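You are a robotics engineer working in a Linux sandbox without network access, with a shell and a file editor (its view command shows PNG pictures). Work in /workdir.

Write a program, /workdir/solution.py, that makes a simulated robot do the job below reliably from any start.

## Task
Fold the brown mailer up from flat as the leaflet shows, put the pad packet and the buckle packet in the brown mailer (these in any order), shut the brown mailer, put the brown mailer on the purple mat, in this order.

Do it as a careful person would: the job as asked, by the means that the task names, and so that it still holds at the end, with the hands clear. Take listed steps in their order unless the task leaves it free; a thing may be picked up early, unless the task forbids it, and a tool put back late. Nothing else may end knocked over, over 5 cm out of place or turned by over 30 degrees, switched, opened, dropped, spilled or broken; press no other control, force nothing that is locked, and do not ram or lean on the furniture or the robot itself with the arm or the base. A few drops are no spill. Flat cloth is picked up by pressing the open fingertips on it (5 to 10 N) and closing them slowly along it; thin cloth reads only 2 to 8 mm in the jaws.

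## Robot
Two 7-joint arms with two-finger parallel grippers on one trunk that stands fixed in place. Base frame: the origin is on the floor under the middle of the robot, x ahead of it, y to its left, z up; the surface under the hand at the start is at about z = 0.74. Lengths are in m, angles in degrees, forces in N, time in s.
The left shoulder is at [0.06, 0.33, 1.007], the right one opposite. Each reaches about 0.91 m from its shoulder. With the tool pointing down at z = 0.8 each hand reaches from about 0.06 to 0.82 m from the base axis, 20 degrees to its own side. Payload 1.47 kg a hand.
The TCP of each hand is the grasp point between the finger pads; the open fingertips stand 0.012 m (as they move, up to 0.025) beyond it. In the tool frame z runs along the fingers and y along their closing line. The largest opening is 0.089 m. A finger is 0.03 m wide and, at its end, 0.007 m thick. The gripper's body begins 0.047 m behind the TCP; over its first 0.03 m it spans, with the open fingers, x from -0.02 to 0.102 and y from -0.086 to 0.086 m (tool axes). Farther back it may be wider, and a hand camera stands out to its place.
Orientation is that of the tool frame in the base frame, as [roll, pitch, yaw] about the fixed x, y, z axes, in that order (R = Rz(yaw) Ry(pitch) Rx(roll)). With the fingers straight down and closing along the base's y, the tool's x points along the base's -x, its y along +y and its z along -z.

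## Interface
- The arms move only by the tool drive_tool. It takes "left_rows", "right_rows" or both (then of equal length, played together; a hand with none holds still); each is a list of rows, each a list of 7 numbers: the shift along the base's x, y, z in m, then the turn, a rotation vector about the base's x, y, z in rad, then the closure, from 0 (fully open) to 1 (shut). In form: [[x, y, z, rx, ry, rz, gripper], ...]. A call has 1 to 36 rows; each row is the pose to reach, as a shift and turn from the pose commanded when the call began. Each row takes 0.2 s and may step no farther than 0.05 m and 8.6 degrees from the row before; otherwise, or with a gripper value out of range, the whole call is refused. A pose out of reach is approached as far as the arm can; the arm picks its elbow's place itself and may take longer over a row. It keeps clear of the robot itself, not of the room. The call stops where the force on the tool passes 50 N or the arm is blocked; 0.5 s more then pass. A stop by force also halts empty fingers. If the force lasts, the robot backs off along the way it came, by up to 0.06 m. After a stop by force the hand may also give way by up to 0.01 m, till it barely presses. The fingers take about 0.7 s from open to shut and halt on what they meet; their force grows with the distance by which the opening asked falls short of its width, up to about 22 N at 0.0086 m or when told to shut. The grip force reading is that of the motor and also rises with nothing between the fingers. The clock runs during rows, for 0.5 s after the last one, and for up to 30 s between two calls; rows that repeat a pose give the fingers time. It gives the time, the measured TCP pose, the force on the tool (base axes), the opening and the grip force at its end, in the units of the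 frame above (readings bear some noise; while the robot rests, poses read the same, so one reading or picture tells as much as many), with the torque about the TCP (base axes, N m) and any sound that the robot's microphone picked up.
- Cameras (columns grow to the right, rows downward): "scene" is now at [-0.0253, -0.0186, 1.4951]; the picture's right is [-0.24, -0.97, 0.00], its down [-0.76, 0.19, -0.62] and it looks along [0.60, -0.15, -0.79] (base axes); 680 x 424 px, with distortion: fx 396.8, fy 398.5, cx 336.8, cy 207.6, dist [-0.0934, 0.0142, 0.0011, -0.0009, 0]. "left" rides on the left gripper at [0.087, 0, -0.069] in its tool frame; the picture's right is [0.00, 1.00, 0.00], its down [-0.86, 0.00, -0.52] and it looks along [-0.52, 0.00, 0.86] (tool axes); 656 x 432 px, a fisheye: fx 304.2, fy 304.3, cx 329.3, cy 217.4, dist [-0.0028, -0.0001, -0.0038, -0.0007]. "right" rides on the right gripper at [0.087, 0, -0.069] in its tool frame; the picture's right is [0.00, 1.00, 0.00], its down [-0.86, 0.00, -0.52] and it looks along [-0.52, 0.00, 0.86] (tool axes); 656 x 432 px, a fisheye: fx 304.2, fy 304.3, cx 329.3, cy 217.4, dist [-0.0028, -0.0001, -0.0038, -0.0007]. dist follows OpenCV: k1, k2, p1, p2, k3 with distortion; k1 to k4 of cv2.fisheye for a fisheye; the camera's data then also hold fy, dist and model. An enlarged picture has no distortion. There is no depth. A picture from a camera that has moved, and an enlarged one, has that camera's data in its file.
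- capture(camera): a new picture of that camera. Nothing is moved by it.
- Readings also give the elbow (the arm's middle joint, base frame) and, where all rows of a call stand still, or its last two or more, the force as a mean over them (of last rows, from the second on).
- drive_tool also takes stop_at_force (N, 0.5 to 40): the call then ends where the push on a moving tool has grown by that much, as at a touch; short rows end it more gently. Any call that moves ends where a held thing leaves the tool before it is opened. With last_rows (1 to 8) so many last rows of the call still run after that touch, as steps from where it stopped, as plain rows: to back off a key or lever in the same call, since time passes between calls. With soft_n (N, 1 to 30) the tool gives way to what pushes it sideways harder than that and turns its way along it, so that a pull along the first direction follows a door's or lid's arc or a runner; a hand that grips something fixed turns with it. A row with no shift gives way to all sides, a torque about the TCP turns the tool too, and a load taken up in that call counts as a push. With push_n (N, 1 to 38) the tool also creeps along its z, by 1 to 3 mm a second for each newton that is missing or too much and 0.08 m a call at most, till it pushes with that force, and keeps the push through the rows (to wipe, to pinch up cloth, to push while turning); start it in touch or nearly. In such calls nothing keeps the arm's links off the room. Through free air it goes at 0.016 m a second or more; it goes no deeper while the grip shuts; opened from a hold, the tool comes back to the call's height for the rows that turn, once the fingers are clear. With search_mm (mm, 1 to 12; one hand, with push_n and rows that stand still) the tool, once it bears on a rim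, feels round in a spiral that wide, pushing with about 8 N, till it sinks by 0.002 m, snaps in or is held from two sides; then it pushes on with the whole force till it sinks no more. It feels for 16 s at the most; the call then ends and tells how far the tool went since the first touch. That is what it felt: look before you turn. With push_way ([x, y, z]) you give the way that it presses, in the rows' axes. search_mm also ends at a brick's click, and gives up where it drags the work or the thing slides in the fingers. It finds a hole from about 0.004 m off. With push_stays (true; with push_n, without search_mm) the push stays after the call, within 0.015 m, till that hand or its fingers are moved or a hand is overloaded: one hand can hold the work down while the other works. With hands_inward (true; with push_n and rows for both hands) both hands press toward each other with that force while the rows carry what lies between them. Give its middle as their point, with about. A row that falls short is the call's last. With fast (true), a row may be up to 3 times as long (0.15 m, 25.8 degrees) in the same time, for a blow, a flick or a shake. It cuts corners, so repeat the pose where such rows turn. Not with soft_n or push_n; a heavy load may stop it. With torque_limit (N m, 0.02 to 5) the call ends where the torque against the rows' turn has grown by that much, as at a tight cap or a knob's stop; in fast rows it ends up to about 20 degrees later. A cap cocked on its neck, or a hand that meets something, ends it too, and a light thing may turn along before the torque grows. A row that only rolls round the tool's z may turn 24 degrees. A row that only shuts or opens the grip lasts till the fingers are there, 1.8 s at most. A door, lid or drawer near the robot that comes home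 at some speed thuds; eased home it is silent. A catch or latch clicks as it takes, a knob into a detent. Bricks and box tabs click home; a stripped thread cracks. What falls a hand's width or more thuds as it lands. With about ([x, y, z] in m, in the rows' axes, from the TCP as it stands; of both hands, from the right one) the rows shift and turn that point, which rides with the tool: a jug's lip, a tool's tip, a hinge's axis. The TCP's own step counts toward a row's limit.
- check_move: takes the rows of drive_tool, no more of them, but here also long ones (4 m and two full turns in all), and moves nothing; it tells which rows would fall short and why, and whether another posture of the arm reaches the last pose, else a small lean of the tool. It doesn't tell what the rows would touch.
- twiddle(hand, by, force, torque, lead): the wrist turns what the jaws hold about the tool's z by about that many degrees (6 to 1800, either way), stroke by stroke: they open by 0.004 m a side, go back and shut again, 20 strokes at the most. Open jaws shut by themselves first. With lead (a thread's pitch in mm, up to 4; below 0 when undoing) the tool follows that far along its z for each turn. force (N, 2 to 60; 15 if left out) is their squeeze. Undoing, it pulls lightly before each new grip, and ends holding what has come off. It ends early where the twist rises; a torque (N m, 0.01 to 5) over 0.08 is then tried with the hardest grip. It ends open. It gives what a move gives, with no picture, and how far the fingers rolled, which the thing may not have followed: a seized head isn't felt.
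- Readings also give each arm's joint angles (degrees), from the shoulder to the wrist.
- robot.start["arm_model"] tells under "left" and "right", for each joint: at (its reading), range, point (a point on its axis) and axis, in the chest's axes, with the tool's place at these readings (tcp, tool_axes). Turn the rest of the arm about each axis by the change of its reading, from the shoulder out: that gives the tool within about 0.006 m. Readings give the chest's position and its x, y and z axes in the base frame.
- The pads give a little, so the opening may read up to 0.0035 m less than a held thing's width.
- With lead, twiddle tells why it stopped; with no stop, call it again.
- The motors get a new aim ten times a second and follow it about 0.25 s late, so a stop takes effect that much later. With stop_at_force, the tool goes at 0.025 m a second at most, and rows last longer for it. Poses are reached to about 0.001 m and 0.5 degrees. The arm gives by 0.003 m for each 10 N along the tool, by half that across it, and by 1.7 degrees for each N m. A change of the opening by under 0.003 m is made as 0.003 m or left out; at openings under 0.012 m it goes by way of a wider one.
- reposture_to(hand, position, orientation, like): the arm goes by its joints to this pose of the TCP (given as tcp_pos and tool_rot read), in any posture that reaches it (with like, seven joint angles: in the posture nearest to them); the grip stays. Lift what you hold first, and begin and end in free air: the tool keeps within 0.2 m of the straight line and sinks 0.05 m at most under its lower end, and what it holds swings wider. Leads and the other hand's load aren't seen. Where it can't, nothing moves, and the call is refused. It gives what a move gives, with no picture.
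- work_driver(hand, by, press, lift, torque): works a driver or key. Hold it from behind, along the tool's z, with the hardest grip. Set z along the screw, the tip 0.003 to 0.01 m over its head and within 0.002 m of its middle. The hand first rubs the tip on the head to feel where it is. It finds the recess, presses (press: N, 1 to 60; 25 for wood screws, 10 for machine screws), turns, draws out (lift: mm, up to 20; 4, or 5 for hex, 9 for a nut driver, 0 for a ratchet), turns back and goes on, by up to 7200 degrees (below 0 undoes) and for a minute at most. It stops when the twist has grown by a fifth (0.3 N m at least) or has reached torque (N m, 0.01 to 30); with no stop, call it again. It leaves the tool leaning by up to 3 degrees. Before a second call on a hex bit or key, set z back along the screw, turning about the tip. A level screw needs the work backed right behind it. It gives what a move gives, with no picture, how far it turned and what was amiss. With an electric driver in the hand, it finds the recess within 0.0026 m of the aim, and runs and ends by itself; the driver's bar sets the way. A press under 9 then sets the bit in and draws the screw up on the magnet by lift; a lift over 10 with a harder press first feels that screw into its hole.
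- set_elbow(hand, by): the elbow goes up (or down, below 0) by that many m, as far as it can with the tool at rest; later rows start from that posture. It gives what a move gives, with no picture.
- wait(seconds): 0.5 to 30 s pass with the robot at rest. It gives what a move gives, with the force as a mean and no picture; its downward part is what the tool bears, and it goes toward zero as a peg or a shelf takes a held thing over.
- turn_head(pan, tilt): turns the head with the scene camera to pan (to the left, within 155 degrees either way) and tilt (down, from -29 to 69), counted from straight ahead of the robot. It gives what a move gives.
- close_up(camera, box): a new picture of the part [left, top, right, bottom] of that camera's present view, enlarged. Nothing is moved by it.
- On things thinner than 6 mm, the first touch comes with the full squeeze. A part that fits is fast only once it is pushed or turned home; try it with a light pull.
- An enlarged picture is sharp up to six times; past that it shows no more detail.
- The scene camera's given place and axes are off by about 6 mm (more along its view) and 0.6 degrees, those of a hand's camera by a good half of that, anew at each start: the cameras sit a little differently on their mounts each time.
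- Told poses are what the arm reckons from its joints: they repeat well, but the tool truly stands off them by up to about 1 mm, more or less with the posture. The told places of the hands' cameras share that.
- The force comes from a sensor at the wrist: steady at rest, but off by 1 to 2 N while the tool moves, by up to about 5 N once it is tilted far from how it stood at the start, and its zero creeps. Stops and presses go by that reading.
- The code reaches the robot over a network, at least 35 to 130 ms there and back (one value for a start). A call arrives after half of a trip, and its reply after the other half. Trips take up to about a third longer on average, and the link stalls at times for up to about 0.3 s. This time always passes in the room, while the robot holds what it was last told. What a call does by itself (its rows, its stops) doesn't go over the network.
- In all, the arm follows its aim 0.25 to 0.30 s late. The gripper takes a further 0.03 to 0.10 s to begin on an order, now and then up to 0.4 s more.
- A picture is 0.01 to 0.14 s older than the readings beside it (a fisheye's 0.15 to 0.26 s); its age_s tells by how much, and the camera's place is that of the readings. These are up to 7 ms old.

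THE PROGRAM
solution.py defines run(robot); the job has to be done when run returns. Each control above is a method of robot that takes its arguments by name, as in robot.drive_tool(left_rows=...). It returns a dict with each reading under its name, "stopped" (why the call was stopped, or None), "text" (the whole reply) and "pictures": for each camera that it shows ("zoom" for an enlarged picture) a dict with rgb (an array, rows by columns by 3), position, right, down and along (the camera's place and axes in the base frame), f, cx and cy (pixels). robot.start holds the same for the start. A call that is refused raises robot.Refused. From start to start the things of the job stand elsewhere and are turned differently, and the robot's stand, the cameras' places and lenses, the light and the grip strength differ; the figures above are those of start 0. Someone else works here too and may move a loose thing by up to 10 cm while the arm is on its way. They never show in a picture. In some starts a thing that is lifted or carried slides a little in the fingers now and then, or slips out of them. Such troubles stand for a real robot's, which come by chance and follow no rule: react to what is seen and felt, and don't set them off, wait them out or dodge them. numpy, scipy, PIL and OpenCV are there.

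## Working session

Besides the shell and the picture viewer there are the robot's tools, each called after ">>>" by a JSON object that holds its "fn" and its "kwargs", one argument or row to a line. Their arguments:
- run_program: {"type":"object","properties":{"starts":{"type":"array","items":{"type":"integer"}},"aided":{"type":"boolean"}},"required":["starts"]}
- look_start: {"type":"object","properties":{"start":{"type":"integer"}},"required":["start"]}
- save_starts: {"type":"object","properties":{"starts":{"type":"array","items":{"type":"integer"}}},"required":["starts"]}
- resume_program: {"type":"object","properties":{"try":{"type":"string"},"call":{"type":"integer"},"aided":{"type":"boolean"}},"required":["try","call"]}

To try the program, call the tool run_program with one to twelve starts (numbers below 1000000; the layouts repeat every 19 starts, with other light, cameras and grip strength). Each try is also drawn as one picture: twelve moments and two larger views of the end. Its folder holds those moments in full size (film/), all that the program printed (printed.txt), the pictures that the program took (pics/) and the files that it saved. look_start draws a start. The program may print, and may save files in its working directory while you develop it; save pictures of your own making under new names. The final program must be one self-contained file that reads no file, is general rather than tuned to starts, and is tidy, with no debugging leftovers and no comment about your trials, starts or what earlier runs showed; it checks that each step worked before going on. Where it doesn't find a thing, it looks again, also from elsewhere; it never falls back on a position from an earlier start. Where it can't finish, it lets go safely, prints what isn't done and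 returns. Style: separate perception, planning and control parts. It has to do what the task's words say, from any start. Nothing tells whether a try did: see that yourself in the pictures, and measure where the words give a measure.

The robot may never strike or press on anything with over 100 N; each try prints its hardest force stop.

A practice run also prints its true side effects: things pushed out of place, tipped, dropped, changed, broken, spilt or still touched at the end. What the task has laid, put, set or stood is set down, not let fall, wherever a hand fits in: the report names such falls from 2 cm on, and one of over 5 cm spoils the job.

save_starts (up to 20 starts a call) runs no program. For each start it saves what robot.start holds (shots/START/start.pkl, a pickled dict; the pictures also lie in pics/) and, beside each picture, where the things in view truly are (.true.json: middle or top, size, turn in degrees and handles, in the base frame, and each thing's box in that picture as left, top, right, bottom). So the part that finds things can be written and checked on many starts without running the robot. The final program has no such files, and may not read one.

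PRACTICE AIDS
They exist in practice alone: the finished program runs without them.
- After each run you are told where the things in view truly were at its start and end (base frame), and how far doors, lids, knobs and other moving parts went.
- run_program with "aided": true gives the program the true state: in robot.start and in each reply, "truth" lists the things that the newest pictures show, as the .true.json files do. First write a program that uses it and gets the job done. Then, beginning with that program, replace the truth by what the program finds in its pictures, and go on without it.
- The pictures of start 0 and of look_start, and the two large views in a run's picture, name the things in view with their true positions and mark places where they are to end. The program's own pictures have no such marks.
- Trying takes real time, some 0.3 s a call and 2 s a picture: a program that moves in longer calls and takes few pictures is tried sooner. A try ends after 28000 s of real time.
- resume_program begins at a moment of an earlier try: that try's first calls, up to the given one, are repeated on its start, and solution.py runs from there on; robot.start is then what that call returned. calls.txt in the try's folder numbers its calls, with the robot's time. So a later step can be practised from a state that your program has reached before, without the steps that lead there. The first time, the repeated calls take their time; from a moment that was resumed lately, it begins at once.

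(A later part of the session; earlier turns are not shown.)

View /workdir/pics/scenes_0.png

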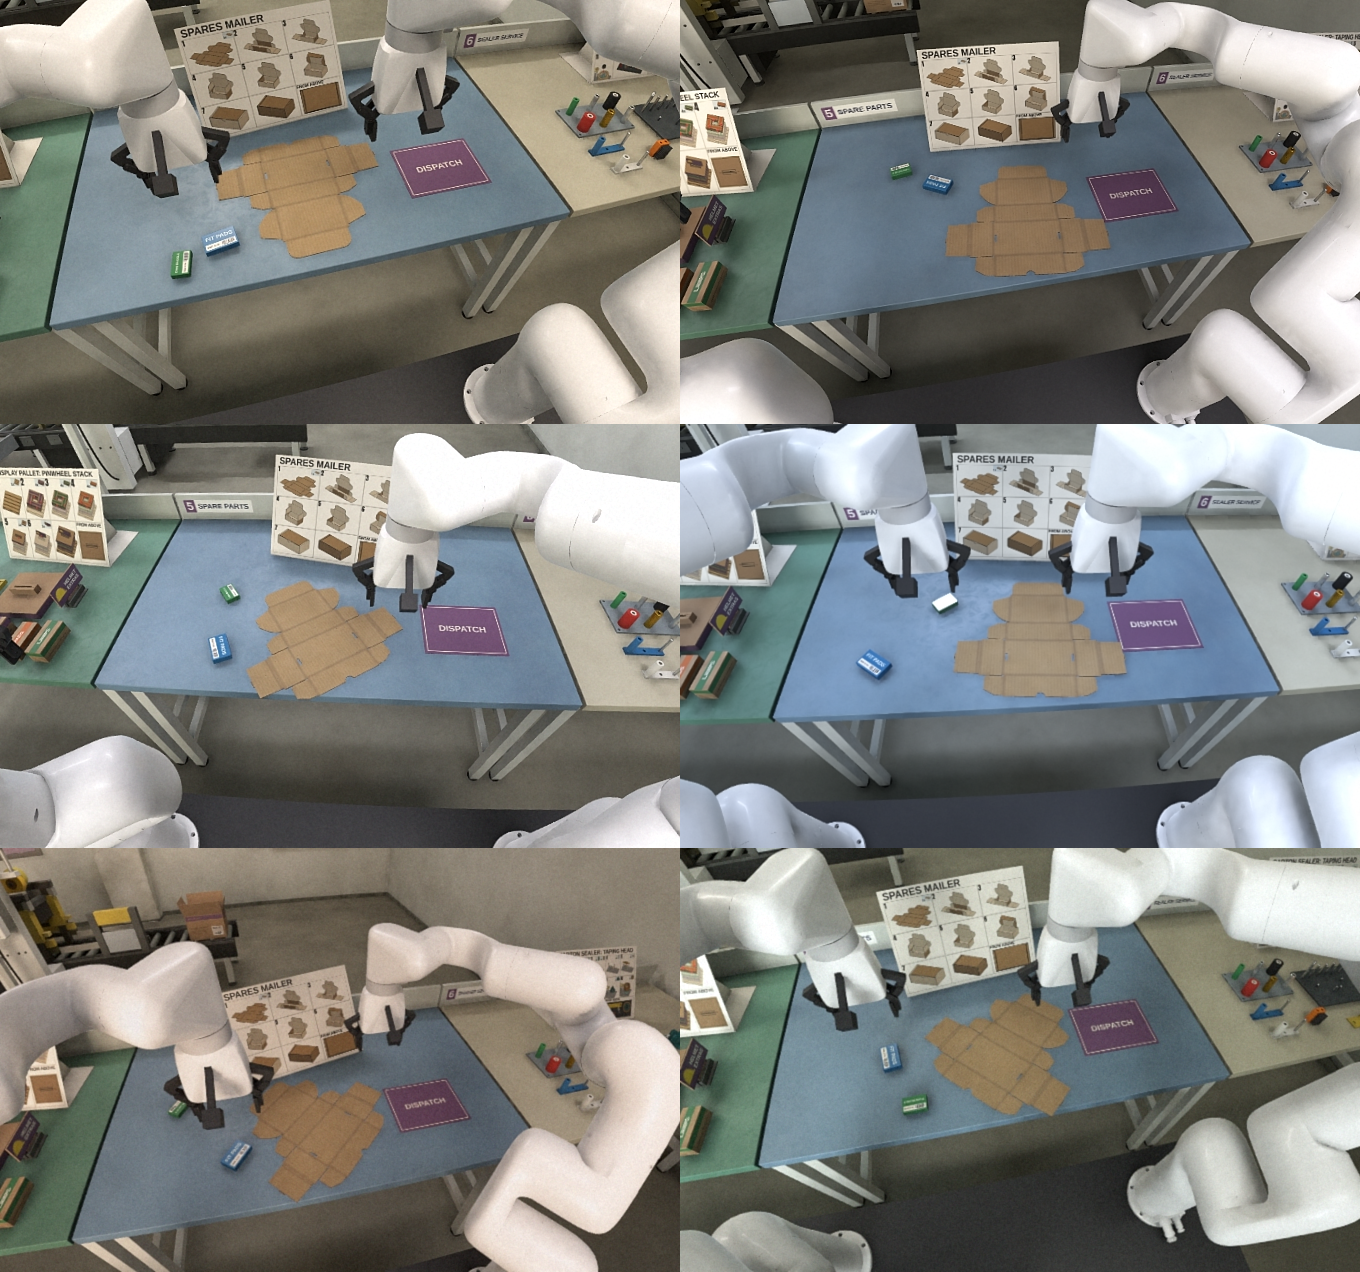

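View /workdir/pics/scenes_6.png

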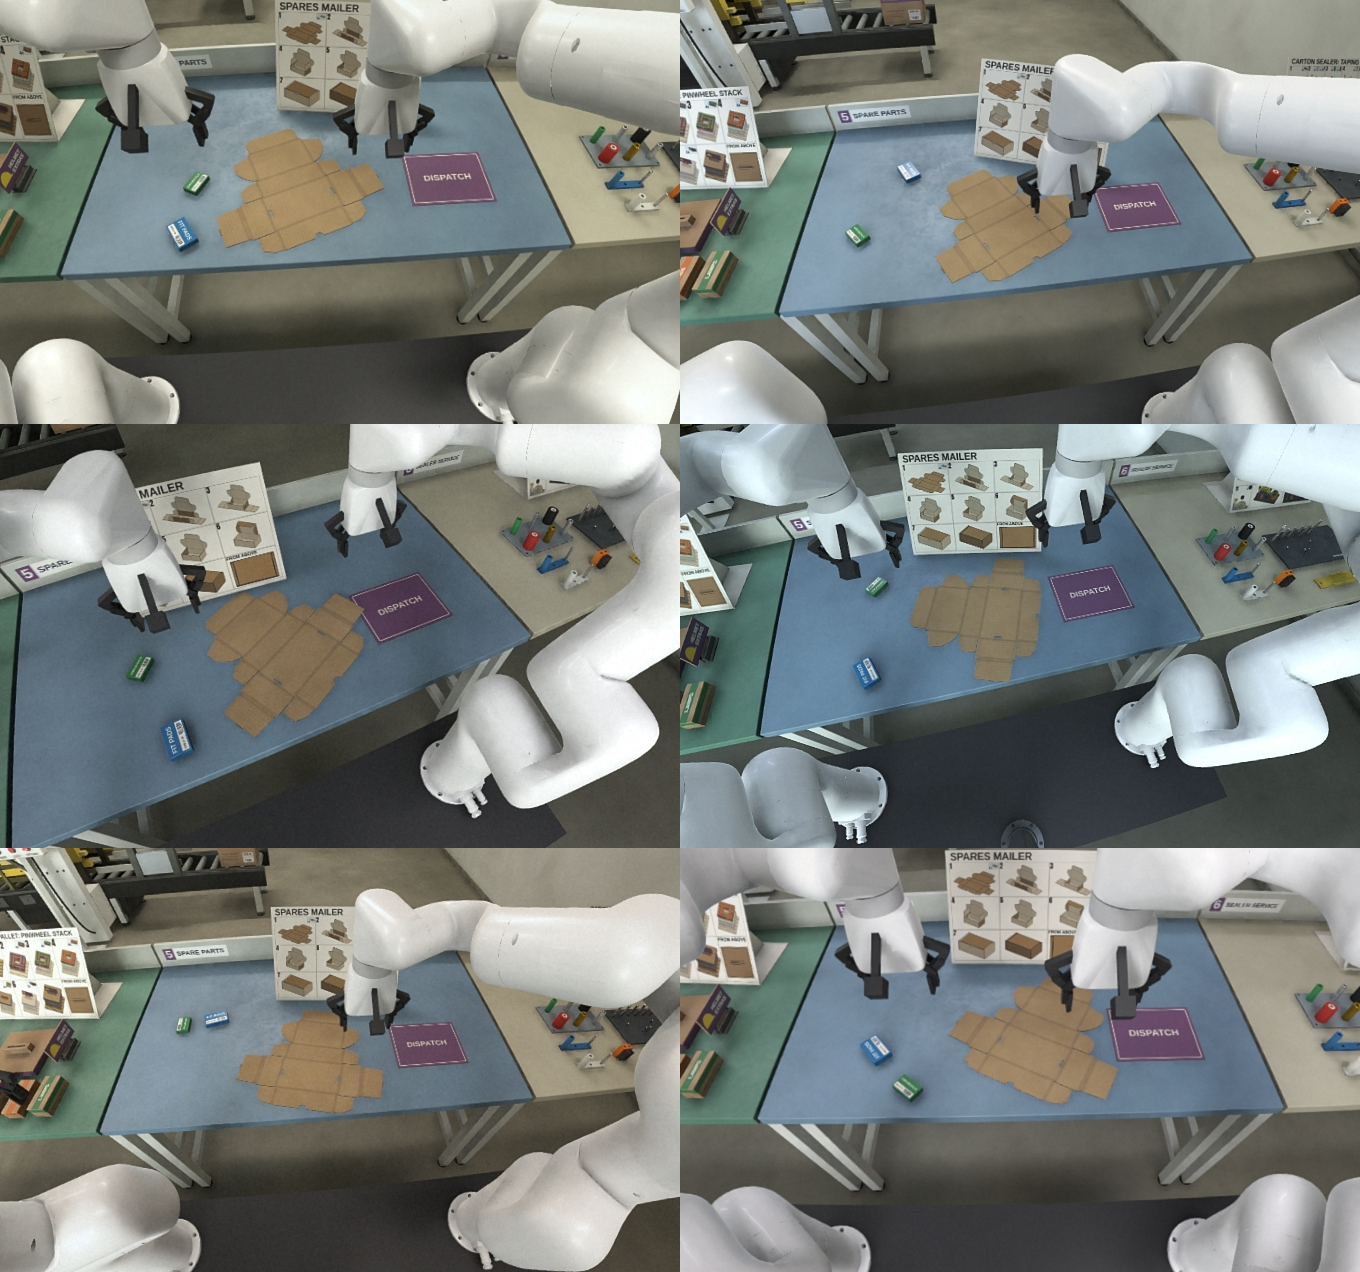

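View /workdir/pics/scenes_12.png

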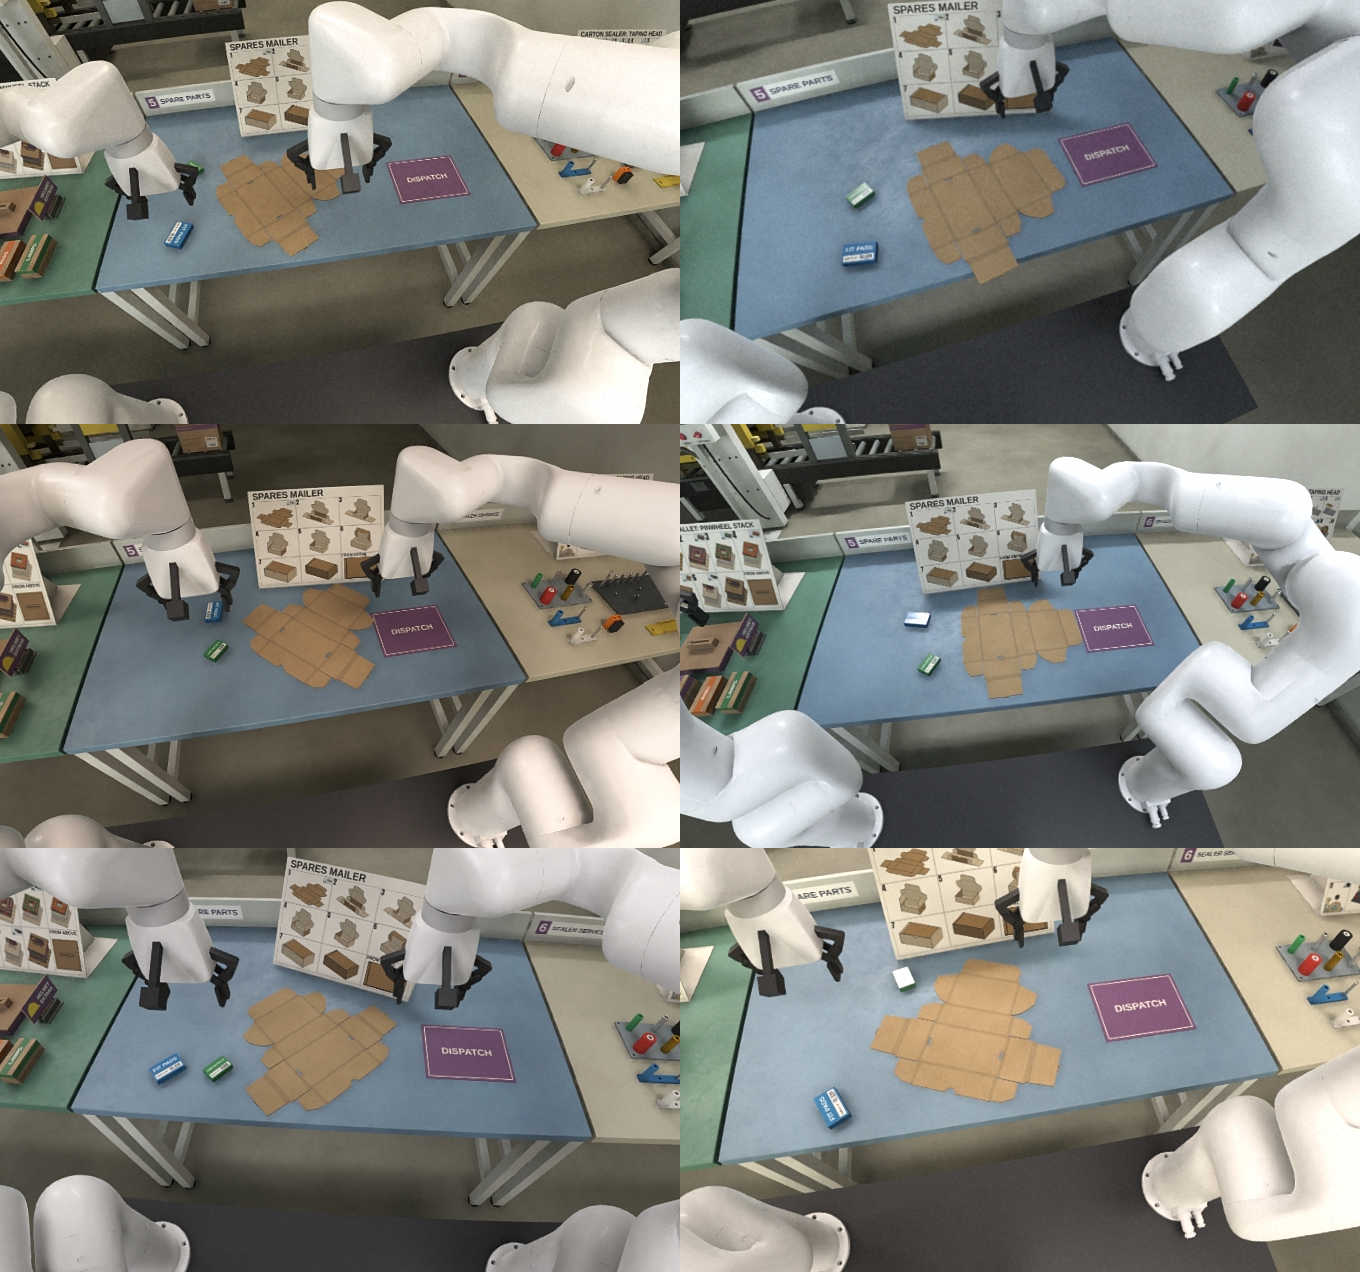

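```bash
cd /workdir; cat > dump.py <<'E'
import json,pickle
for i in range(19):
    T={}
    for c in ['scene','left','right']:
        for t in json.load(open(f'shots/{i}/pics/000_{c}.true.json'))['things']:
            T[t['name']]=t
    d=pickle.load(open(f'shots/{i}/start.pkl','rb'))
    print(i,'L',d['left_tcp_pos'],'R',d['right_tcp_pos'],d['chest position'],d['head pan, tilt'])
    for n in ['brown mailer','brown mailer inside','pad packet','buckle packet','purple mat']:
        t=T.get(n)
        if t: print('    ',n,t.get('centre',t.get('top')),t['size'],t['yaw'],t.get('foot_top_z'))
    if i in(0,1):
        for n,t in T.items(): print('       ',{k:v for k,v in t.items() if k!='box'})
    print('     n',len(T))
E
python3 dump.py
```

```text
0 L [0.4472, 0.1176, 1.0314] R [0.4383, -0.2342, 1.0704] [0.0002, -0.0, 1.007] [-13.7, 51.8]
     brown mailer [0.697, -0.086, 0.741] [0.176, 0.103, 0.003] 92.0 [0.74, 0.743]
     brown mailer inside [0.693, -0.086, 0.743] [0.132, 0.076] 92.0 None
     pad packet [0.518, 0.122, 0.748] [0.075, 0.048, 0.017] -80.0 [0.74, 0.757]
     buckle packet [0.478, 0.209, 0.748] [0.06, 0.04, 0.016] -5.0 [0.74, 0.756]
     purple mat [0.62, -0.45, 0.742] [0.22, 0.17] -90.0 None
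        {'name': 'brown mailer', 'centre': [0.697, -0.086, 0.741], 'size': [0.176, 0.103, 0.003], 'yaw': 92.0, 'tilt': 0, 'foot_top_z': [0.74, 0.743]}
        {'name': 'pad packet', 'centre': [0.518, 0.122, 0.748], 'size': [0.075, 0.048, 0.017], 'yaw': -80.0, 'tilt': 0, 'foot_top_z': [0.74, 0.757]}
        {'name': 'brown mailer inside', 'top': [0.693, -0.086, 0.743], 'size': [0.132, 0.076], 'yaw': 92.0}
        {'name': 'buckle packet', 'centre': [0.478, 0.209, 0.748], 'size': [0.06, 0.04, 0.016], 'yaw': -5.0, 'tilt': 0, 'foot_top_z': [0.74, 0.756]}
        {'name': 'purple mat', 'top': [0.62, -0.45, 0.742], 'size': [0.22, 0.17], 'yaw': -90.0}
        {'name': 'brown mailer right lid wing', 'centre': [0.535, 0.006, 0.741], 'handles': [[0.524, 0.025, 0.741]], 'moves': 'turns', 'axis': [1.0, 0.04, 0.0], 'pivot': [0.538, -0.014, 0.741], 'now': 0.0, 'shut_open': [90.0, 0.0]}
        {'name': 'brown mailer left lid wing', 'centre': [0.542, -0.189, 0.741], 'handles': [[0.532, -0.209, 0.741]], 'moves': 'turns', 'axis': [-1.0, -0.04, 0.0], 'pivot': [0.543, -0.168, 0.741], 'now': 0.0, 'shut_open': [90.0, 0.0]}
        {'name': 'brown mailer right back ear', 'centre': [0.615, 0.019, 0.741], 'handles': [[0.618, 0.036, 0.741]], 'moves': 'turns', 'axis': [1.0, 0.04, 0.0], 'pivot': [0.614, -0.004, 0.741], 'now': 0.0, 'shut_open': [90.0, 0.0]}
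        {'name': 'brown mailer tuck flap', 'centre': [0.464, -0.094, 0.741], 'handles': [[0.447, -0.095, 0.741]], 'moves': 'turns', 'axis': [-0.04, 1.0, 0.0], 'pivot': [0.489, -0.093, 0.741], 'now': -0.0, 'shut_open': [90.0, 0.0]}
        {'name': 'brown mailer lid', 'centre': [0.539, -0.091, 0.741], 'moves': 'turns', 'axis': [-0.04, 1.0, 0.0], 'pivot': [0.589, -0.09, 0.741], 'now': -0.0, 'shut_open': [90.0, 0.0]}
        {'name': 'brown mailer left back ear', 'centre': [0.623, -0.196, 0.741], 'handles': [[0.627, -0.213, 0.741]], 'moves': 'turns', 'axis': [-1.0, -0.04, 0.0], 'pivot': [0.62, -0.174, 0.741], 'now': 0.0, 'shut_open': [90.0, 0.0]}
        {'name': 'brown mailer right inner wall', 'centre': [0.691, 0.094, 0.741], 'handles': [[0.69, 0.114, 0.741]], 'moves': 'turns', 'axis': [1.0, 0.04, 0.0], 'pivot': [0.692, 0.066, 0.741], 'now': -0.0, 'shut_open': [90.0, 0.0]}
        {'name': 'brown mailer right wall top', 'centre': [0.692, 0.063, 0.741], 'moves': 'turns', 'axis': [1.0, 0.04, 0.0], 'pivot': [0.692, 0.059, 0.741], 'now': -0.0, 'shut_open': [90.0, 0.0]}
        {'name': 'brown mailer right outer wall', 'centre': [0.693, 0.031, 0.741], 'moves': 'turns', 'axis': [1.0, 0.04, 0.0], 'pivot': [0.694, 0.002, 0.741], 'now': -0.0, 'shut_open': [90.0, 0.0]}
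        {'name': 'brown mailer back wall', 'centre': [0.617, -0.089, 0.741], 'moves': 'turns', 'axis': [-0.04, 1.0, 0.0], 'pivot': [0.646, -0.088, 0.741], 'now': -0.0, 'shut_open': [90.0, 0.0]}
        {'name': 'brown mailer left wall top', 'centre': [0.703, -0.235, 0.741], 'moves': 'turns', 'axis': [-1.0, -0.04, 0.0], 'pivot': [0.702, -0.231, 0.741], 'now': -0.0, 'shut_open': [90.0, 0.0]}
     n 16
1 L [0.4862, 0.6212, 0.9843] R [0.5629, -0.2752, 0.9903] [-0.0001, 0.0, 1.0069] [-9.9, 50.8]
     brown mailer [0.477, -0.129, 0.741] [0.176, 0.103, 0.003] -97.0 [0.74, 0.743]
     brown mailer inside [0.481, -0.129, 0.743] [0.132, 0.076] -97.0 None
     pad packet [0.698, 0.091, 0.748] [0.075, 0.048, 0.017] 61.0 [0.74, 0.757]
     buckle packet [0.773, 0.2, 0.748] [0.06, 0.04, 0.016] 101.0 [0.74, 0.756]
     purple mat [0.57, -0.45, 0.742] [0.22, 0.17] -90.0 None
        {'name': 'brown mailer', 'centre': [0.477, -0.129, 0.741], 'size': [0.176, 0.103, 0.003], 'yaw': -97.0, 'tilt': 0, 'foot_top_z': [0.74, 0.743]}
        {'name': 'pad packet', 'centre': [0.698, 0.091, 0.748], 'size': [0.075, 0.048, 0.017], 'yaw': 61.0, 'tilt': 0, 'foot_top_z': [0.74, 0.757]}
        {'name': 'brown mailer inside', 'top': [0.481, -0.129, 0.743], 'size': [0.132, 0.076], 'yaw': -97.0}
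        {'name': 'buckle packet', 'centre': [0.773, 0.2, 0.748], 'size': [0.06, 0.04, 0.016], 'yaw': 101.0, 'tilt': 0, 'foot_top_z': [0.74, 0.756]}
        {'name': 'purple mat', 'top': [0.57, -0.45, 0.742], 'size': [0.22, 0.17], 'yaw': -90.0}
        {'name': 'lamp box', 'centre': [0.46, 0.671, 0.761], 'size': [0.11, 0.05, 0.042], 'yaw': -3.0, 'tilt': 0, 'foot_top_z': [0.74, 0.782]}
        {'name': 'brown mailer right back ear', 'centre': [0.541, -0.245, 0.741], 'handles': [[0.535, -0.262, 0.741]], 'moves': 'turns', 'axis': [-0.99, 0.13, 0.0], 'pivot': [0.546, -0.223, 0.741], 'now': 0.0, 'shut_open': [90.0, 0.0]}
        {'name': 'brown mailer right lid wing', 'centre': [0.622, -0.246, 0.741], 'handles': [[0.63, -0.266, 0.741]], 'moves': 'turns', 'axis': [-0.99, 0.13, 0.0], 'pivot': [0.623, -0.225, 0.741], 'now': 0.0, 'shut_open': [90.0, 0.0]}
        {'name': 'header sign', 'centre': [0.64, 0.695, 0.785], 'size': [0.13, 0.004, 0.082], 'yaw': 0.0, 'tilt': 0, 'foot_top_z': [0.744, 0.826]}
        {'name': 'pad box', 'centre': [0.46, 0.759, 0.756], 'size': [0.11, 0.05, 0.032], 'yaw': -2.0, 'tilt': 0, 'foot_top_z': [0.74, 0.772]}
        {'name': 'brown mailer right wall top', 'centre': [0.458, -0.276, 0.741], 'moves': 'turns', 'axis': [-0.99, 0.13, 0.0], 'pivot': [0.458, -0.273, 0.741], 'now': -0.0, 'shut_open': [90.0, 0.0]}
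        {'name': 'brown mailer right outer wall', 'centre': [0.462, -0.245, 0.741], 'moves': 'turns', 'axis': [-0.99, 0.13, 0.0], 'pivot': [0.466, -0.216, 0.741], 'now': -0.0, 'shut_open': [90.0, 0.0]}
        {'name': 'brown mailer right inner wall', 'centre': [0.454, -0.307, 0.741], 'handles': [[0.451, -0.327, 0.741]], 'moves': 'turns', 'axis': [-0.99, 0.13, 0.0], 'pivot': [0.458, -0.28, 0.741], 'now': -0.0, 'shut_open': [90.0, 0.0]}
        {'name': 'brown mailer back wall', 'centre': [0.556, -0.139, 0.741], 'moves': 'turns', 'axis': [-0.13, -0.99, 0.0], 'pivot': [0.528, -0.135, 0.741], 'now': -0.0, 'shut_open': [90.0, 0.0]}
        {'name': 'brown mailer lid', 'centre': [0.634, -0.149, 0.741], 'moves': 'turns', 'axis': [-0.13, -0.99, 0.0], 'pivot': [0.584, -0.142, 0.741], 'now': -0.0, 'shut_open': [90.0, 0.0]}
        {'name': 'brown mailer right front ear', 'centre': [0.385, -0.225, 0.741], 'handles': [[0.387, -0.243, 0.741]], 'moves': 'turns', 'axis': [-0.99, 0.13, 0.0], 'pivot': [0.386, -0.203, 0.741], 'now': -0.0, 'shut_open': [90.0, 0.0]}
     n 16
2 L [0.3025, 0.6489, 1.0052] R [0.4556, -0.0823, 1.0183] [-0.0001, 0.0, 1.0071] [2.7, 50.7]
     brown mailer [0.537, 0.06, 0.741] [0.176, 0.103, 0.003] -57.0 [0.74, 0.743]
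     brown mailer inside [0.541, 0.062, 0.743] [0.132, 0.076] -57.0 None
     pad packet [0.519, 0.338, 0.748] [0.075, 0.048, 0.017] -155.0 [0.74, 0.757]
     buckle packet [0.717, 0.36, 0.748] [0.06, 0.04, 0.016] 37.0 [0.74, 0.756]
     purple mat [0.62, -0.3, 0.742] [0.22, 0.17] -90.0 None
     n 16
3 L [0.4434, 0.1308, 1.043] R [0.4323, -0.166, 1.0399] [-0.0001, -0.0002, 1.0071] [-2.5, 52.2]
     brown mailer [0.482, -0.086, 0.742] [0.176, 0.103, 0.003] -94.0 [0.74, 0.743]
     brown mailer inside [0.486, -0.086, 0.743] [0.132, 0.076] -94.0 None
     pad packet [0.478, 0.319, 0.748] [0.075, 0.048, 0.017] -126.0 [0.74, 0.757]
     buckle packet [0.668, 0.158, 0.748] [0.06, 0.04, 0.016] -56.0 [0.74, 0.756]
     purple mat [0.57, -0.4, 0.742] [0.22, 0.17] -90.0 None
     n 16
4 L [0.3801, 0.0958, 1.0741] R [0.5856, -0.2381, 0.9963] [-0.0, 0.0, 1.0071] [-11.9, 41.5]
     brown mailer [0.525, -0.103, 0.741] [0.176, 0.103, 0.003] -46.0 [0.74, 0.743]
     brown mailer inside [0.528, -0.1, 0.743] [0.132, 0.076] -46.0 None
     pad packet [0.503, 0.155, 0.748] [0.075, 0.048, 0.017] -36.0 [0.74, 0.757]
     buckle packet [0.703, 0.331, 0.748] [0.06, 0.04, 0.016] 149.0 [0.74, 0.756]
     purple mat [0.57, -0.4, 0.742] [0.22, 0.17] -90.0 None
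     n 16
5 L [0.4289, 0.1737, 1.0369] R [0.4224, -0.1881, 1.0121] [-0.0, 0.0002, 1.0071] [-11.4, 55.9]
     brown mailer [0.467, -0.047, 0.741] [0.176, 0.103, 0.003] -136.0 [0.74, 0.743]
     brown mailer inside [0.47, -0.05, 0.743] [0.132, 0.076] -136.0 None
     pad packet [0.531, 0.221, 0.748] [0.075, 0.048, 0.017] -171.0 [0.74, 0.757]
     buckle packet [0.381, 0.162, 0.748] [0.06, 0.04, 0.016] -89.0 [0.74, 0.756]
     purple mat [0.52, -0.4, 0.742] [0.22, 0.17] -90.0 None
     n 16
6 L [0.408, 0.2194, 1.0832] R [0.4453, -0.1252, 1.0048] [-0.0002, 0.0, 1.0068] [-4.3, 55.0]
     brown mailer [0.514, 0.032, 0.741] [0.176, 0.103, 0.003] -69.0 [0.74, 0.743]
     brown mailer inside [0.518, 0.033, 0.743] [0.132, 0.076] -69.0 None
     pad packet [0.437, 0.315, 0.748] [0.075, 0.048, 0.017] -147.0 [0.74, 0.757]
     buckle packet [0.588, 0.302, 0.748] [0.06, 0.04, 0.016] -27.0 [0.74, 0.756]
     purple mat [0.57, -0.35, 0.742] [0.22, 0.17] -90.0 None
     n 16
7 L [0.4507, 0.6676, 1.0314] R [0.4349, -0.1597, 0.9944] [0.0001, 0.0, 1.007] [-7.0, 48.4]
     brown mailer [0.567, -0.083, 0.741] [0.176, 0.103, 0.003] -63.0 [0.74, 0.743]
     brown mailer inside [0.571, -0.081, 0.743] [0.132, 0.076] -63.0 None
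     pad packet [0.835, 0.209, 0.748] [0.075, 0.048, 0.017] -152.0 [0.74, 0.757]
     buckle packet [0.601, 0.33, 0.748] [0.06, 0.04, 0.016] -140.0 [0.74, 0.756]
     purple mat [0.62, -0.45, 0.742] [0.22, 0.17] -90.0 None
     n 16
8 L [0.4586, 0.0627, 0.9871] R [0.4877, -0.3369, 0.9775] [0.0002, -0.0001, 1.0072] [-25.0, 54.6]
     brown mailer [0.43, -0.156, 0.742] [0.176, 0.103, 0.003] -60.0 [0.74, 0.743]
     brown mailer inside [0.434, -0.154, 0.743] [0.132, 0.076] -60.0 None
     pad packet [0.345, 0.15, 0.748] [0.075, 0.048, 0.017] 4.0 [0.74, 0.757]
     buckle packet [0.55, 0.197, 0.748] [0.06, 0.04, 0.016] -36.0 [0.74, 0.756]
     purple mat [0.47, -0.45, 0.742] [0.22, 0.17] -90.0 None
     n 16
9 L [0.4289, 0.1738, 1.0483] R [0.4093, -0.2158, 1.0485] [0.0001, 0.0002, 1.007] [-12.9, 60.0]
     brown mailer [0.458, -0.076, 0.741] [0.176, 0.103, 0.003] -19.0 [0.74, 0.743]
     brown mailer inside [0.46, -0.072, 0.743] [0.132, 0.076] -19.0 None
     pad packet [0.355, 0.307, 0.748] [0.075, 0.048, 0.017] 22.0 [0.74, 0.757]
     buckle packet [0.64, 0.28, 0.748] [0.06, 0.04, 0.016] 134.0 [0.74, 0.756]
     purple mat [0.47, -0.35, 0.742] [0.22, 0.17] -90.0 None
     n 16
10 L [0.3136, 0.6401, 0.9884] R [0.4469, -0.1195, 0.9859] [-0.0001, 0.0001, 1.007] [-5.4, 52.3]
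     brown mailer [0.483, 0.019, 0.741] [0.176, 0.103, 0.003] -103.0 [0.74, 0.743]
     brown mailer inside [0.486, 0.018, 0.743] [0.132, 0.076] -103.0 None
     pad packet [0.728, 0.32, 0.748] [0.075, 0.048, 0.017] -75.0 [0.74, 0.757]
     buckle packet [0.71, 0.427, 0.748] [0.06, 0.04, 0.016] -177.0 [0.74, 0.756]
     purple mat [0.57, -0.35, 0.742] [0.22, 0.17] -90.0 None
     n 16
11 L [0.4275, 0.1783, 1.063] R [0.3699, -0.129, 1.0766] [0.0001, -0.0001, 1.007] [-0.9, 54.3]
     brown mailer [0.52, -0.035, 0.741] [0.176, 0.103, 0.003] -118.0 [0.74, 0.743]
     brown mailer inside [0.523, -0.037, 0.743] [0.132, 0.076] -118.0 None
     pad packet [0.529, 0.342, 0.748] [0.075, 0.048, 0.017] 41.0 [0.74, 0.757]
     buckle packet [0.42, 0.247, 0.748] [0.06, 0.04, 0.016] -129.0 [0.74, 0.756]
     purple mat [0.57, -0.35, 0.742] [0.22, 0.17] -90.0 None
     n 16
12 L [0.4382, 0.2543, 0.9925] R [0.3821, -0.0868, 1.0583] [0.0, -0.0001, 1.0071] [-9.0, 51.8]
     brown mailer [0.617, 0.097, 0.741] [0.176, 0.103, 0.003] -151.0 [0.74, 0.743]
     brown mailer inside [0.619, 0.094, 0.743] [0.132, 0.076] -151.0 None
     pad packet [0.526, 0.332, 0.748] [0.075, 0.048, 0.017] 158.0 [0.74, 0.757]
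     buckle packet [0.775, 0.319, 0.748] [0.06, 0.04, 0.016] -137.0 [0.74, 0.756]
     purple mat [0.62, -0.4, 0.742] [0.22, 0.17] -90.0 None
     n 16
13 L [0.4565, 0.6604, 0.9763] R [0.5033, -0.207, 0.9853] [0.0, -0.0, 1.0069] [-17.7, 57.4]
     brown mailer [0.478, -0.043, 0.741] [0.176, 0.103, 0.003] -170.0 [0.74, 0.743]
     brown mailer inside [0.479, -0.047, 0.743] [0.132, 0.076] -170.0 None
     pad packet [0.414, 0.207, 0.748] [0.075, 0.048, 0.017] -100.0 [0.74, 0.757]
     buckle packet [0.575, 0.192, 0.748] [0.06, 0.04, 0.016] -61.0 [0.74, 0.756]
     purple mat [0.52, -0.45, 0.742] [0.22, 0.17] -90.0 None
     n 16
14 L [0.4357, 0.156, 1.0682] R [0.4777, -0.239, 1.0138] [-0.0, 0.0, 1.0071] [-9.2, 50.5]
     brown mailer [0.576, -0.029, 0.742] [0.176, 0.103, 0.003] -134.0 [0.74, 0.744]
     brown mailer inside [0.579, -0.032, 0.744] [0.132, 0.076] -134.0 None
     pad packet [0.738, 0.236, 0.748] [0.075, 0.048, 0.017] 176.0 [0.74, 0.757]
     buckle packet [0.584, 0.221, 0.748] [0.06, 0.04, 0.016] -37.0 [0.74, 0.756]
     purple mat [0.57, -0.35, 0.742] [0.22, 0.17] -90.0 None
     n 16
15 L [0.4463, 0.6729, 1.0289] R [0.5133, -0.1791, 0.9811] [0.0001, -0.0, 1.0069] [-7.8, 53.0]
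     brown mailer [0.533, -0.028, 0.741] [0.176, 0.103, 0.003] -179.0 [0.74, 0.743]
     brown mailer inside [0.533, -0.032, 0.743] [0.132, 0.076] -179.0 None
     pad packet [0.62, 0.221, 0.748] [0.075, 0.048, 0.017] -102.0 [0.74, 0.757]
     buckle packet [0.448, 0.176, 0.748] [0.06, 0.04, 0.016] -33.0 [0.74, 0.756]
     purple mat [0.52, -0.4, 0.742] [0.22, 0.17] -90.0 None
     n 16
16 L [0.3919, 0.2471, 1.0823] R [0.444, -0.1295, 1.0517] [-0.0001, -0.0, 1.0069] [2.8, 52.8]
     brown mailer [0.539, 0.054, 0.741] [0.176, 0.103, 0.003] -46.0 [0.74, 0.743]
     brown mailer inside [0.542, 0.057, 0.743] [0.132, 0.076] -46.0 None
     pad packet [0.469, 0.433, 0.748] [0.075, 0.048, 0.017] -47.0 [0.74, 0.757]
     buckle packet [0.477, 0.309, 0.748] [0.06, 0.04, 0.016] -40.0 [0.74, 0.756]
     purple mat [0.57, -0.3, 0.742] [0.22, 0.17] -90.0 None
     n 16
17 L [0.4348, 0.2487, 1.0168] R [0.4384, -0.1483, 1.0334] [0.0001, 0.0002, 1.0072] [-9.9, 60.0]
     brown mailer [0.422, 0.023, 0.741] [0.176, 0.103, 0.003] -113.0 [0.74, 0.743]
     brown mailer inside [0.426, 0.022, 0.743] [0.132, 0.076] -113.0 None
     pad packet [0.326, 0.306, 0.748] [0.075, 0.048, 0.017] 27.0 [0.74, 0.757]
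     buckle packet [0.641, 0.149, 0.748] [0.06, 0.04, 0.016] -164.0 [0.74, 0.756]
     purple mat [0.47, -0.4, 0.742] [0.22, 0.17] -90.0 None
     n 16
18 L [0.4328, 0.1642, 1.0329] R [0.417, -0.1994, 1.0707] [0.0001, -0.0, 1.0068] [-16.0, 50.4]
     brown mailer [0.606, -0.087, 0.741] [0.176, 0.103, 0.003] 136.0 [0.74, 0.743]
     brown mailer inside [0.603, -0.09, 0.743] [0.132, 0.076] 136.0 None
     pad packet [0.736, 0.1, 0.748] [0.075, 0.048, 0.017] 164.0 [0.74, 0.757]
     buckle packet [0.585, 0.179, 0.748] [0.06, 0.04, 0.016] -152.0 [0.74, 0.756]
     purple mat [0.57, -0.45, 0.742] [0.22, 0.17] -90.0 None
     n 16
```

```bash
cd /workdir; cat > solution.py <<'E'
import json
from PIL import Image
def run(robot):
    r=robot.close_up(camera='scene',box=[230,35,390,155])
    for b in ([238,58,330,92],[280,52,385,88],[240,86,335,122],[285,82,385,118],[243,116,335,152],[290,110,388,150]):
        r=robot.close_up(camera='scene',box=b)
    r=robot.close_up(camera='scene',box=[255,160,445,280])
    print(r['text']); print(r.keys()); print({k:(v if k!='rgb' else v.shape) for k,v in r['pictures']['zoom'].items()})
    print(json.dumps(r.get('truth')))
    r=robot.close_up(camera='scene',box=[260,215,350,280])
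    print(json.dumps(r.get('truth')))
    r=robot.close_up(camera='scene',box=[345,210,440,280])
    print(json.dumps(r.get('truth')))
    print([a for a in dir(robot) if not a.startswith('_')])
E
```

```text
(no output)
```

>>> {"fn": "run_program", "kwargs": {
  "starts": [1],
  "aided": true
}}

```text
start 1: the program ran to its end; ended at 1 s after 10 calls; force stops 0; side effects: none; picture: runs/002_start1/film.png
truly, at the start (base frame, m): brown mailer middle [0.477, -0.129, 0.741], turned -97.0 degrees; pad packet middle [0.698, 0.091, 0.748], turned 61.0 degrees; brown mailer inside top [0.481, -0.129, 0.743], turned -97.0 degrees; buckle packet middle [0.773, 0.2, 0.748], turned 101.0 degrees; purple mat top [0.57, -0.45, 0.742], turned -90.0 degrees; lamp box middle [0.46, 0.671, 0.761], turned -3.0 degrees; brown mailer right back ear middle [0.541, -0.245, 0.741], turned to 0.0 degrees (shut 90.0, open 0.0); brown mailer right lid wing middle [0.622, -0.246, 0.741], turned to 0.0 degrees (shut 90.0, open 0.0); header sign middle [0.64, 0.695, 0.785], turned 0.0 degrees; pad box middle [0.46, 0.759, 0.756], turned -2.0 degrees; brown mailer right wall top middle [0.458, -0.276, 0.741], turned to -0.0 degrees (shut 90.0, open 0.0); brown mailer right outer wall middle [0.462, -0.245, 0.741], turned to -0.0 degrees (shut 90.0, open 0.0); brown mailer right inner wall middle [0.454, -0.307, 0.741], turned to -0.0 degrees (shut 90.0, open 0.0); brown mailer back wall middle [0.556, -0.139, 0.741], turned to -0.0 degrees (shut 90.0, open 0.0); brown mailer lid middle [0.634, -0.149, 0.741], turned to -0.0 degrees (shut 90.0, open 0.0); brown mailer right front ear middle [0.385, -0.225, 0.741], turned to -0.0 degrees (shut 90.0, open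 0.0)
truly, at the end (base frame, m): brown mailer middle [0.477, -0.129, 0.741], turned -97.0 degrees; pad packet middle [0.698, 0.091, 0.748], turned 61.0 degrees; brown mailer inside top [0.481, -0.129, 0.743], turned -97.0 degrees; buckle packet middle [0.773, 0.2, 0.748], turned 101.0 degrees; purple mat top [0.57, -0.45, 0.742], turned -90.0 degrees; lamp box middle [0.46, 0.671, 0.761], turned -3.0 degrees; brown mailer right back ear middle [0.541, -0.245, 0.741], turned to 0.0 degrees (shut 90.0, open 0.0); brown mailer right lid wing middle [0.622, -0.246, 0.741], turned to 0.0 degrees (shut 90.0, open 0.0); header sign middle [0.64, 0.695, 0.785], turned 0.0 degrees; pad box middle [0.46, 0.759, 0.756], turned -2.0 degrees; brown mailer right wall top middle [0.458, -0.276, 0.741], turned to -0.0 degrees (shut 90.0, open 0.0); brown mailer right outer wall middle [0.462, -0.245, 0.741], turned to -0.0 degrees (shut 90.0, open 0.0); brown mailer right inner wall middle [0.454, -0.307, 0.741], turned to -0.0 degrees (shut 90.0, open 0.0); brown mailer back wall middle [0.556, -0.139, 0.741], turned to -0.0 degrees (shut 90.0, open 0.0); brown mailer lid middle [0.634, -0.149, 0.741], turned to -0.0 degrees (shut 90.0, open 0.0); brown mailer right front ear middle [0.385, -0.225, 0.741], turned to -0.0 degrees (shut 90.0, open 0.0)
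truly, parts that move: brown mailer right back ear turns from 90 (shut) to 0 (open) degrees: 0 at the start, 0 to 0 on the way, 0 at the end; brown mailer right lid wing turns from 90 (shut) to 0 (open) degrees: 0 at the start, 0 to 0 on the way, 0 at the end; brown mailer right wall top turns from 90 (shut) to 0 (open) degrees: -0 at the start, -0 to -0 on the way, -0 at the end; brown mailer right outer wall turns from 90 (shut) to 0 (open) degrees: -0 at the start, -0 to -0 on the way, -0 at the end; brown mailer right inner wall turns from 90 (shut) to 0 (open) degrees: -0 at the start, -0 to -0 on the way, -0 at the end; brown mailer back wall turns from 90 (shut) to 0 (open) degrees: -0 at the start, -0 to -0 on the way, -0 at the end; brown mailer lid turns from 90 (shut) to 0 (open) degrees: -0 at the start, -0 to -0 on the way, -0 at the end; brown mailer right front ear turns from 90 (shut) to 0 (open) degrees: -0 at the start, -0 to -0 on the way, -0 at the end
], "yaw": 61.0, "tilt": 0, "foot_top_z": [0.74, 0.757]}, {"name": "brown mailer inside", "top": [0.481, -0.129, 0.743], "size": [0.132, 0.076], "yaw": -97.0}, {"name": "buckle packet", "centre": [0.773, 0.2, 0.748], "size": [0.06, 0.04, 0.016], "yaw": 101.0, "tilt": 0, "foot_top_z": [0.74, 0.756]}, {"name": "purple mat", "top": [0.57, -0.45, 0.742], "size": [0.22, 0.17], "yaw": -90.0}, {"name": "lamp box", "centre": [0.46, 0.671, 0.761], "size": [0.11, 0.05, 0.042], "yaw": -3.0, "tilt": 0, "foot_top_z": [0.74, 0.782]}, {"name": "brown mailer right back ear", "centre": [0.541, -0.245, 0.741], "handles": [[0.535, -0.262, 0.741]], "moves": "turns", "axis": [-0.99, 0.13, 0.0], "pivot": [0.546, -0.223, 0.741], "now": 0.0, "shut_open": [90.0, 0.0]}, {"name": "brown mailer right lid wing", "centre": [0.622, -0.246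, 0.741], "handles": [[0.63, -0.266, 0.741]], "moves": "turns", "axis": [-0.99, 0.13, 0.0], "pivot": [0.623, -0.225, 0.741], "now": 0.0, "shut_open": [90.0, 0.0]}, {"name": "header sign", "centre": [0.64, 0.695, 0.785], "size": [0.13, 0.004, 0.082], "yaw": 0.0, "tilt": 0, "foot_top_z": [0.744, 0.826]}, {"name": "pad box", "centre": [0.46, 0.759, 0.756], "size": [0.11, 0.05, 0.032], "yaw": -2.0, "tilt": 0, "foot_top_z": [0.74, 0.772]}, {"name": "brown mailer right wall top", "centre": [0.458, -0.276, 0.741], "moves": "turns", "axis": [-0.99, 0.13, 0.0], "pivot": [0.458, -0.273, 0.741], "now": -0.0, "shut_open": [90.0, 0.0]}, {"name": "brown mailer right outer wall", "centre": [0.462, -0.245, 0.741], "moves": "turns", "axis": [-0.99, 0.13, 0.0], "pivot": [0.466, -0.216, 0.741], "now": -0.0, "shut_open": [90.0, 0.0]}, {"name": "brown mailer right inner wall", "centre": [0.454, -0.307, 0.741], "handles": [[0.451, -0.327, 0.741]], "moves": "turns", "axis": [-0.99, 0.13, 0.0], "pivot": [0.458, -0.28, 0.741], "now": -0.0, "shut_open": [90.0, 0.0]}, {"name": "brown mailer back wall", "centre": [0.556, -0.139, 0.741], "moves": "turns", "axis": [-0.13, -0.99, 0.0], "pivot": [0.528, -0.135, 0.741], "now": -0.0, "shut_open": [90.0, 0.0]}, {"name": "brown mailer lid", "centre": [0.634, -0.149, 0.741], "moves": "turns", "axis": [-0.13, -0.99, 0.0], "pivot": [0.584, -0.142, 0.741], "now": -0.0, "shut_open": [90.0, 0.0]}, {"name": "brown mailer right front ear", "centre": [0.385, -0.225, 0.741], "handles": [[0.387, -0.243, 0.741]], "moves": "turns", "axis": [-0.99, 0.13, 0.0], "pivot": [0.386, -0.203, 0.741], "now": -0.0, "shut_open": [90.0, 0.0]}]
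['Refused', 'start']
```

```bash
cd /workdir; ls -R runs/002_start1; head -c 1500 runs/002_start1/printed.txt; cat runs/002_start1/calls.txt
```

```text
runs/002_start1:
calls.txt
film
film.png
pics
printed.txt
solution.py

runs/002_start1/film:
00_0s.png
01_0s.png
02_0s.png
03_0s.png
04_0s.png
05_0s.png
06_1s.png
07_1s.png
08_1s.png
09_1s.png
10_1s.png
11_1s.png

runs/002_start1/pics:
000_left.json
000_left.png
000_right.json
000_right.png
000_scene.json
000_scene.png
001_zoom.json
001_zoom.png
002_zoom.json
002_zoom.png
003_zoom.json
003_zoom.png
004_zoom.json
004_zoom.png
005_zoom.json
005_zoom.png
006_zoom.json
006_zoom.png
007_zoom.json
007_zoom.png
008_zoom.json
008_zoom.png
009_zoom.json
009_zoom.png
010_zoom.json
010_zoom.png
3.50 times; it has an f, cx and cy of its own
dict_keys(['stopped', 'text', '3.50 times; it has an f, cx and cy of its own', 'truth', 'pictures'])
{'position': array([-0.0233, -0.0137,  1.4965]), 'right': array([-0.1715, -0.9852,  0.    ]), 'down': array([-0.7636,  0.1329, -0.6319]), 'along': array([ 0.6226, -0.1083, -0.775 ]), 'f': 1233.1, 'cx': 292.3, 'cy': 167.9, 'age_s': 0.093, 'rgb': (423, 680, 3)}
[{"name": "brown mailer", "centre": [0.477, -0.129, 0.741], "size": [0.176, 0.103, 0.003], "yaw": -97.0, "tilt": 0, "foot_top_z": [0.74, 0.743]}, {"name": "pad packet", "centre": [0.698, 0.091, 0.748], "size": [0.075, 0.048, 0.017], "yaw": 61.0, "tilt": 0, "foot_top_z": [0.74, 0.757]}, {"name": "brown mailer inside", "top": [0.481, -0.129, 0.743], "size": [0.132, 0.076], "yaw": -97.0}, {"name": "buckle packet", "centre": [0.773, 0.2, 0.748], "size": [0.06, 0.04, 0.016], "yaw": 101.0, "tilt": 0, "foot_top_z": [0.74, 0.756]}, {"name": "purple mat", "top": [0.57, -0.45, 0.742], "size": [0.22, 0.17], "yaw": -90.0}, {"name": "lamp box", "centre":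 [0.46, 0.671, 0.761], "size": [0.11, 0.05, 0.042], "yaw": -3.0, "tilt": 0, "foot_top_z": [0.74, 0.782]}, {"name": "brown mailer right back ear", "centre": [0.541, -0.245, 0.741], "handles": [[0.535, -0.262, 0.741]], "moves": "turns", "axis": [-0.99, 0.13, 0.0], "pivot": [0.546, -0.223, 0.741], "now": 0.0, "shut_open": [90.0, 0.0]}, {"name": "brown mailer right lid wing", "centre": [0.622, -0.246, 0.741], "handles": [[0.63, -0.266, 0.741]],1 0.1 s close_up
2 0.1 s close_up
3 0.2 s close_up
4 0.2 s close_up
5 0.3 s close_up
6 0.3 s close_up
7 0.4 s close_up
8 0.4 s close_up
9 0.5 s close_up
10 0.5 s close_up
```

```bash
cd /workdir; cat > tile.py <<'E'
import sys
from PIL import Image, ImageDraw
def tile(files,out,cols=2,scale=1.0,label=True):
    ims=[Image.open(f).convert('RGB') for f in files]
    ims=[im.resize((int(im.width*scale),int(im.height*scale)),Image.LANCZOS) for im in ims]
    w=max(i.width for i in ims);h=max(i.height for i in ims)
    W=Image.new('RGB',(w*cols,h*((len(ims)+cols-1)//cols)))
    for j,im in enumerate(ims):
        if label: ImageDraw.Draw(im).text((3,3),files[j].split('/')[-1],fill=(255,255,0))
        W.paste(im,((j%cols)*w,(j//cols)*h))
    W.save(out)
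if __name__=='__main__':
    tile(sys.argv[4:],sys.argv[1],int(sys.argv[2]),float(sys.argv[3]))
E
python3 tile.py pics/t.png 2 1 runs/002_start1/pics/00[2-7]_zoom.png; python3 tile.py pics/t2.png 2 1 runs/002_start1/pics/00[189]_zoom.png runs/002_start1/pics/010_zoom.png
```

```text
(no output)
```

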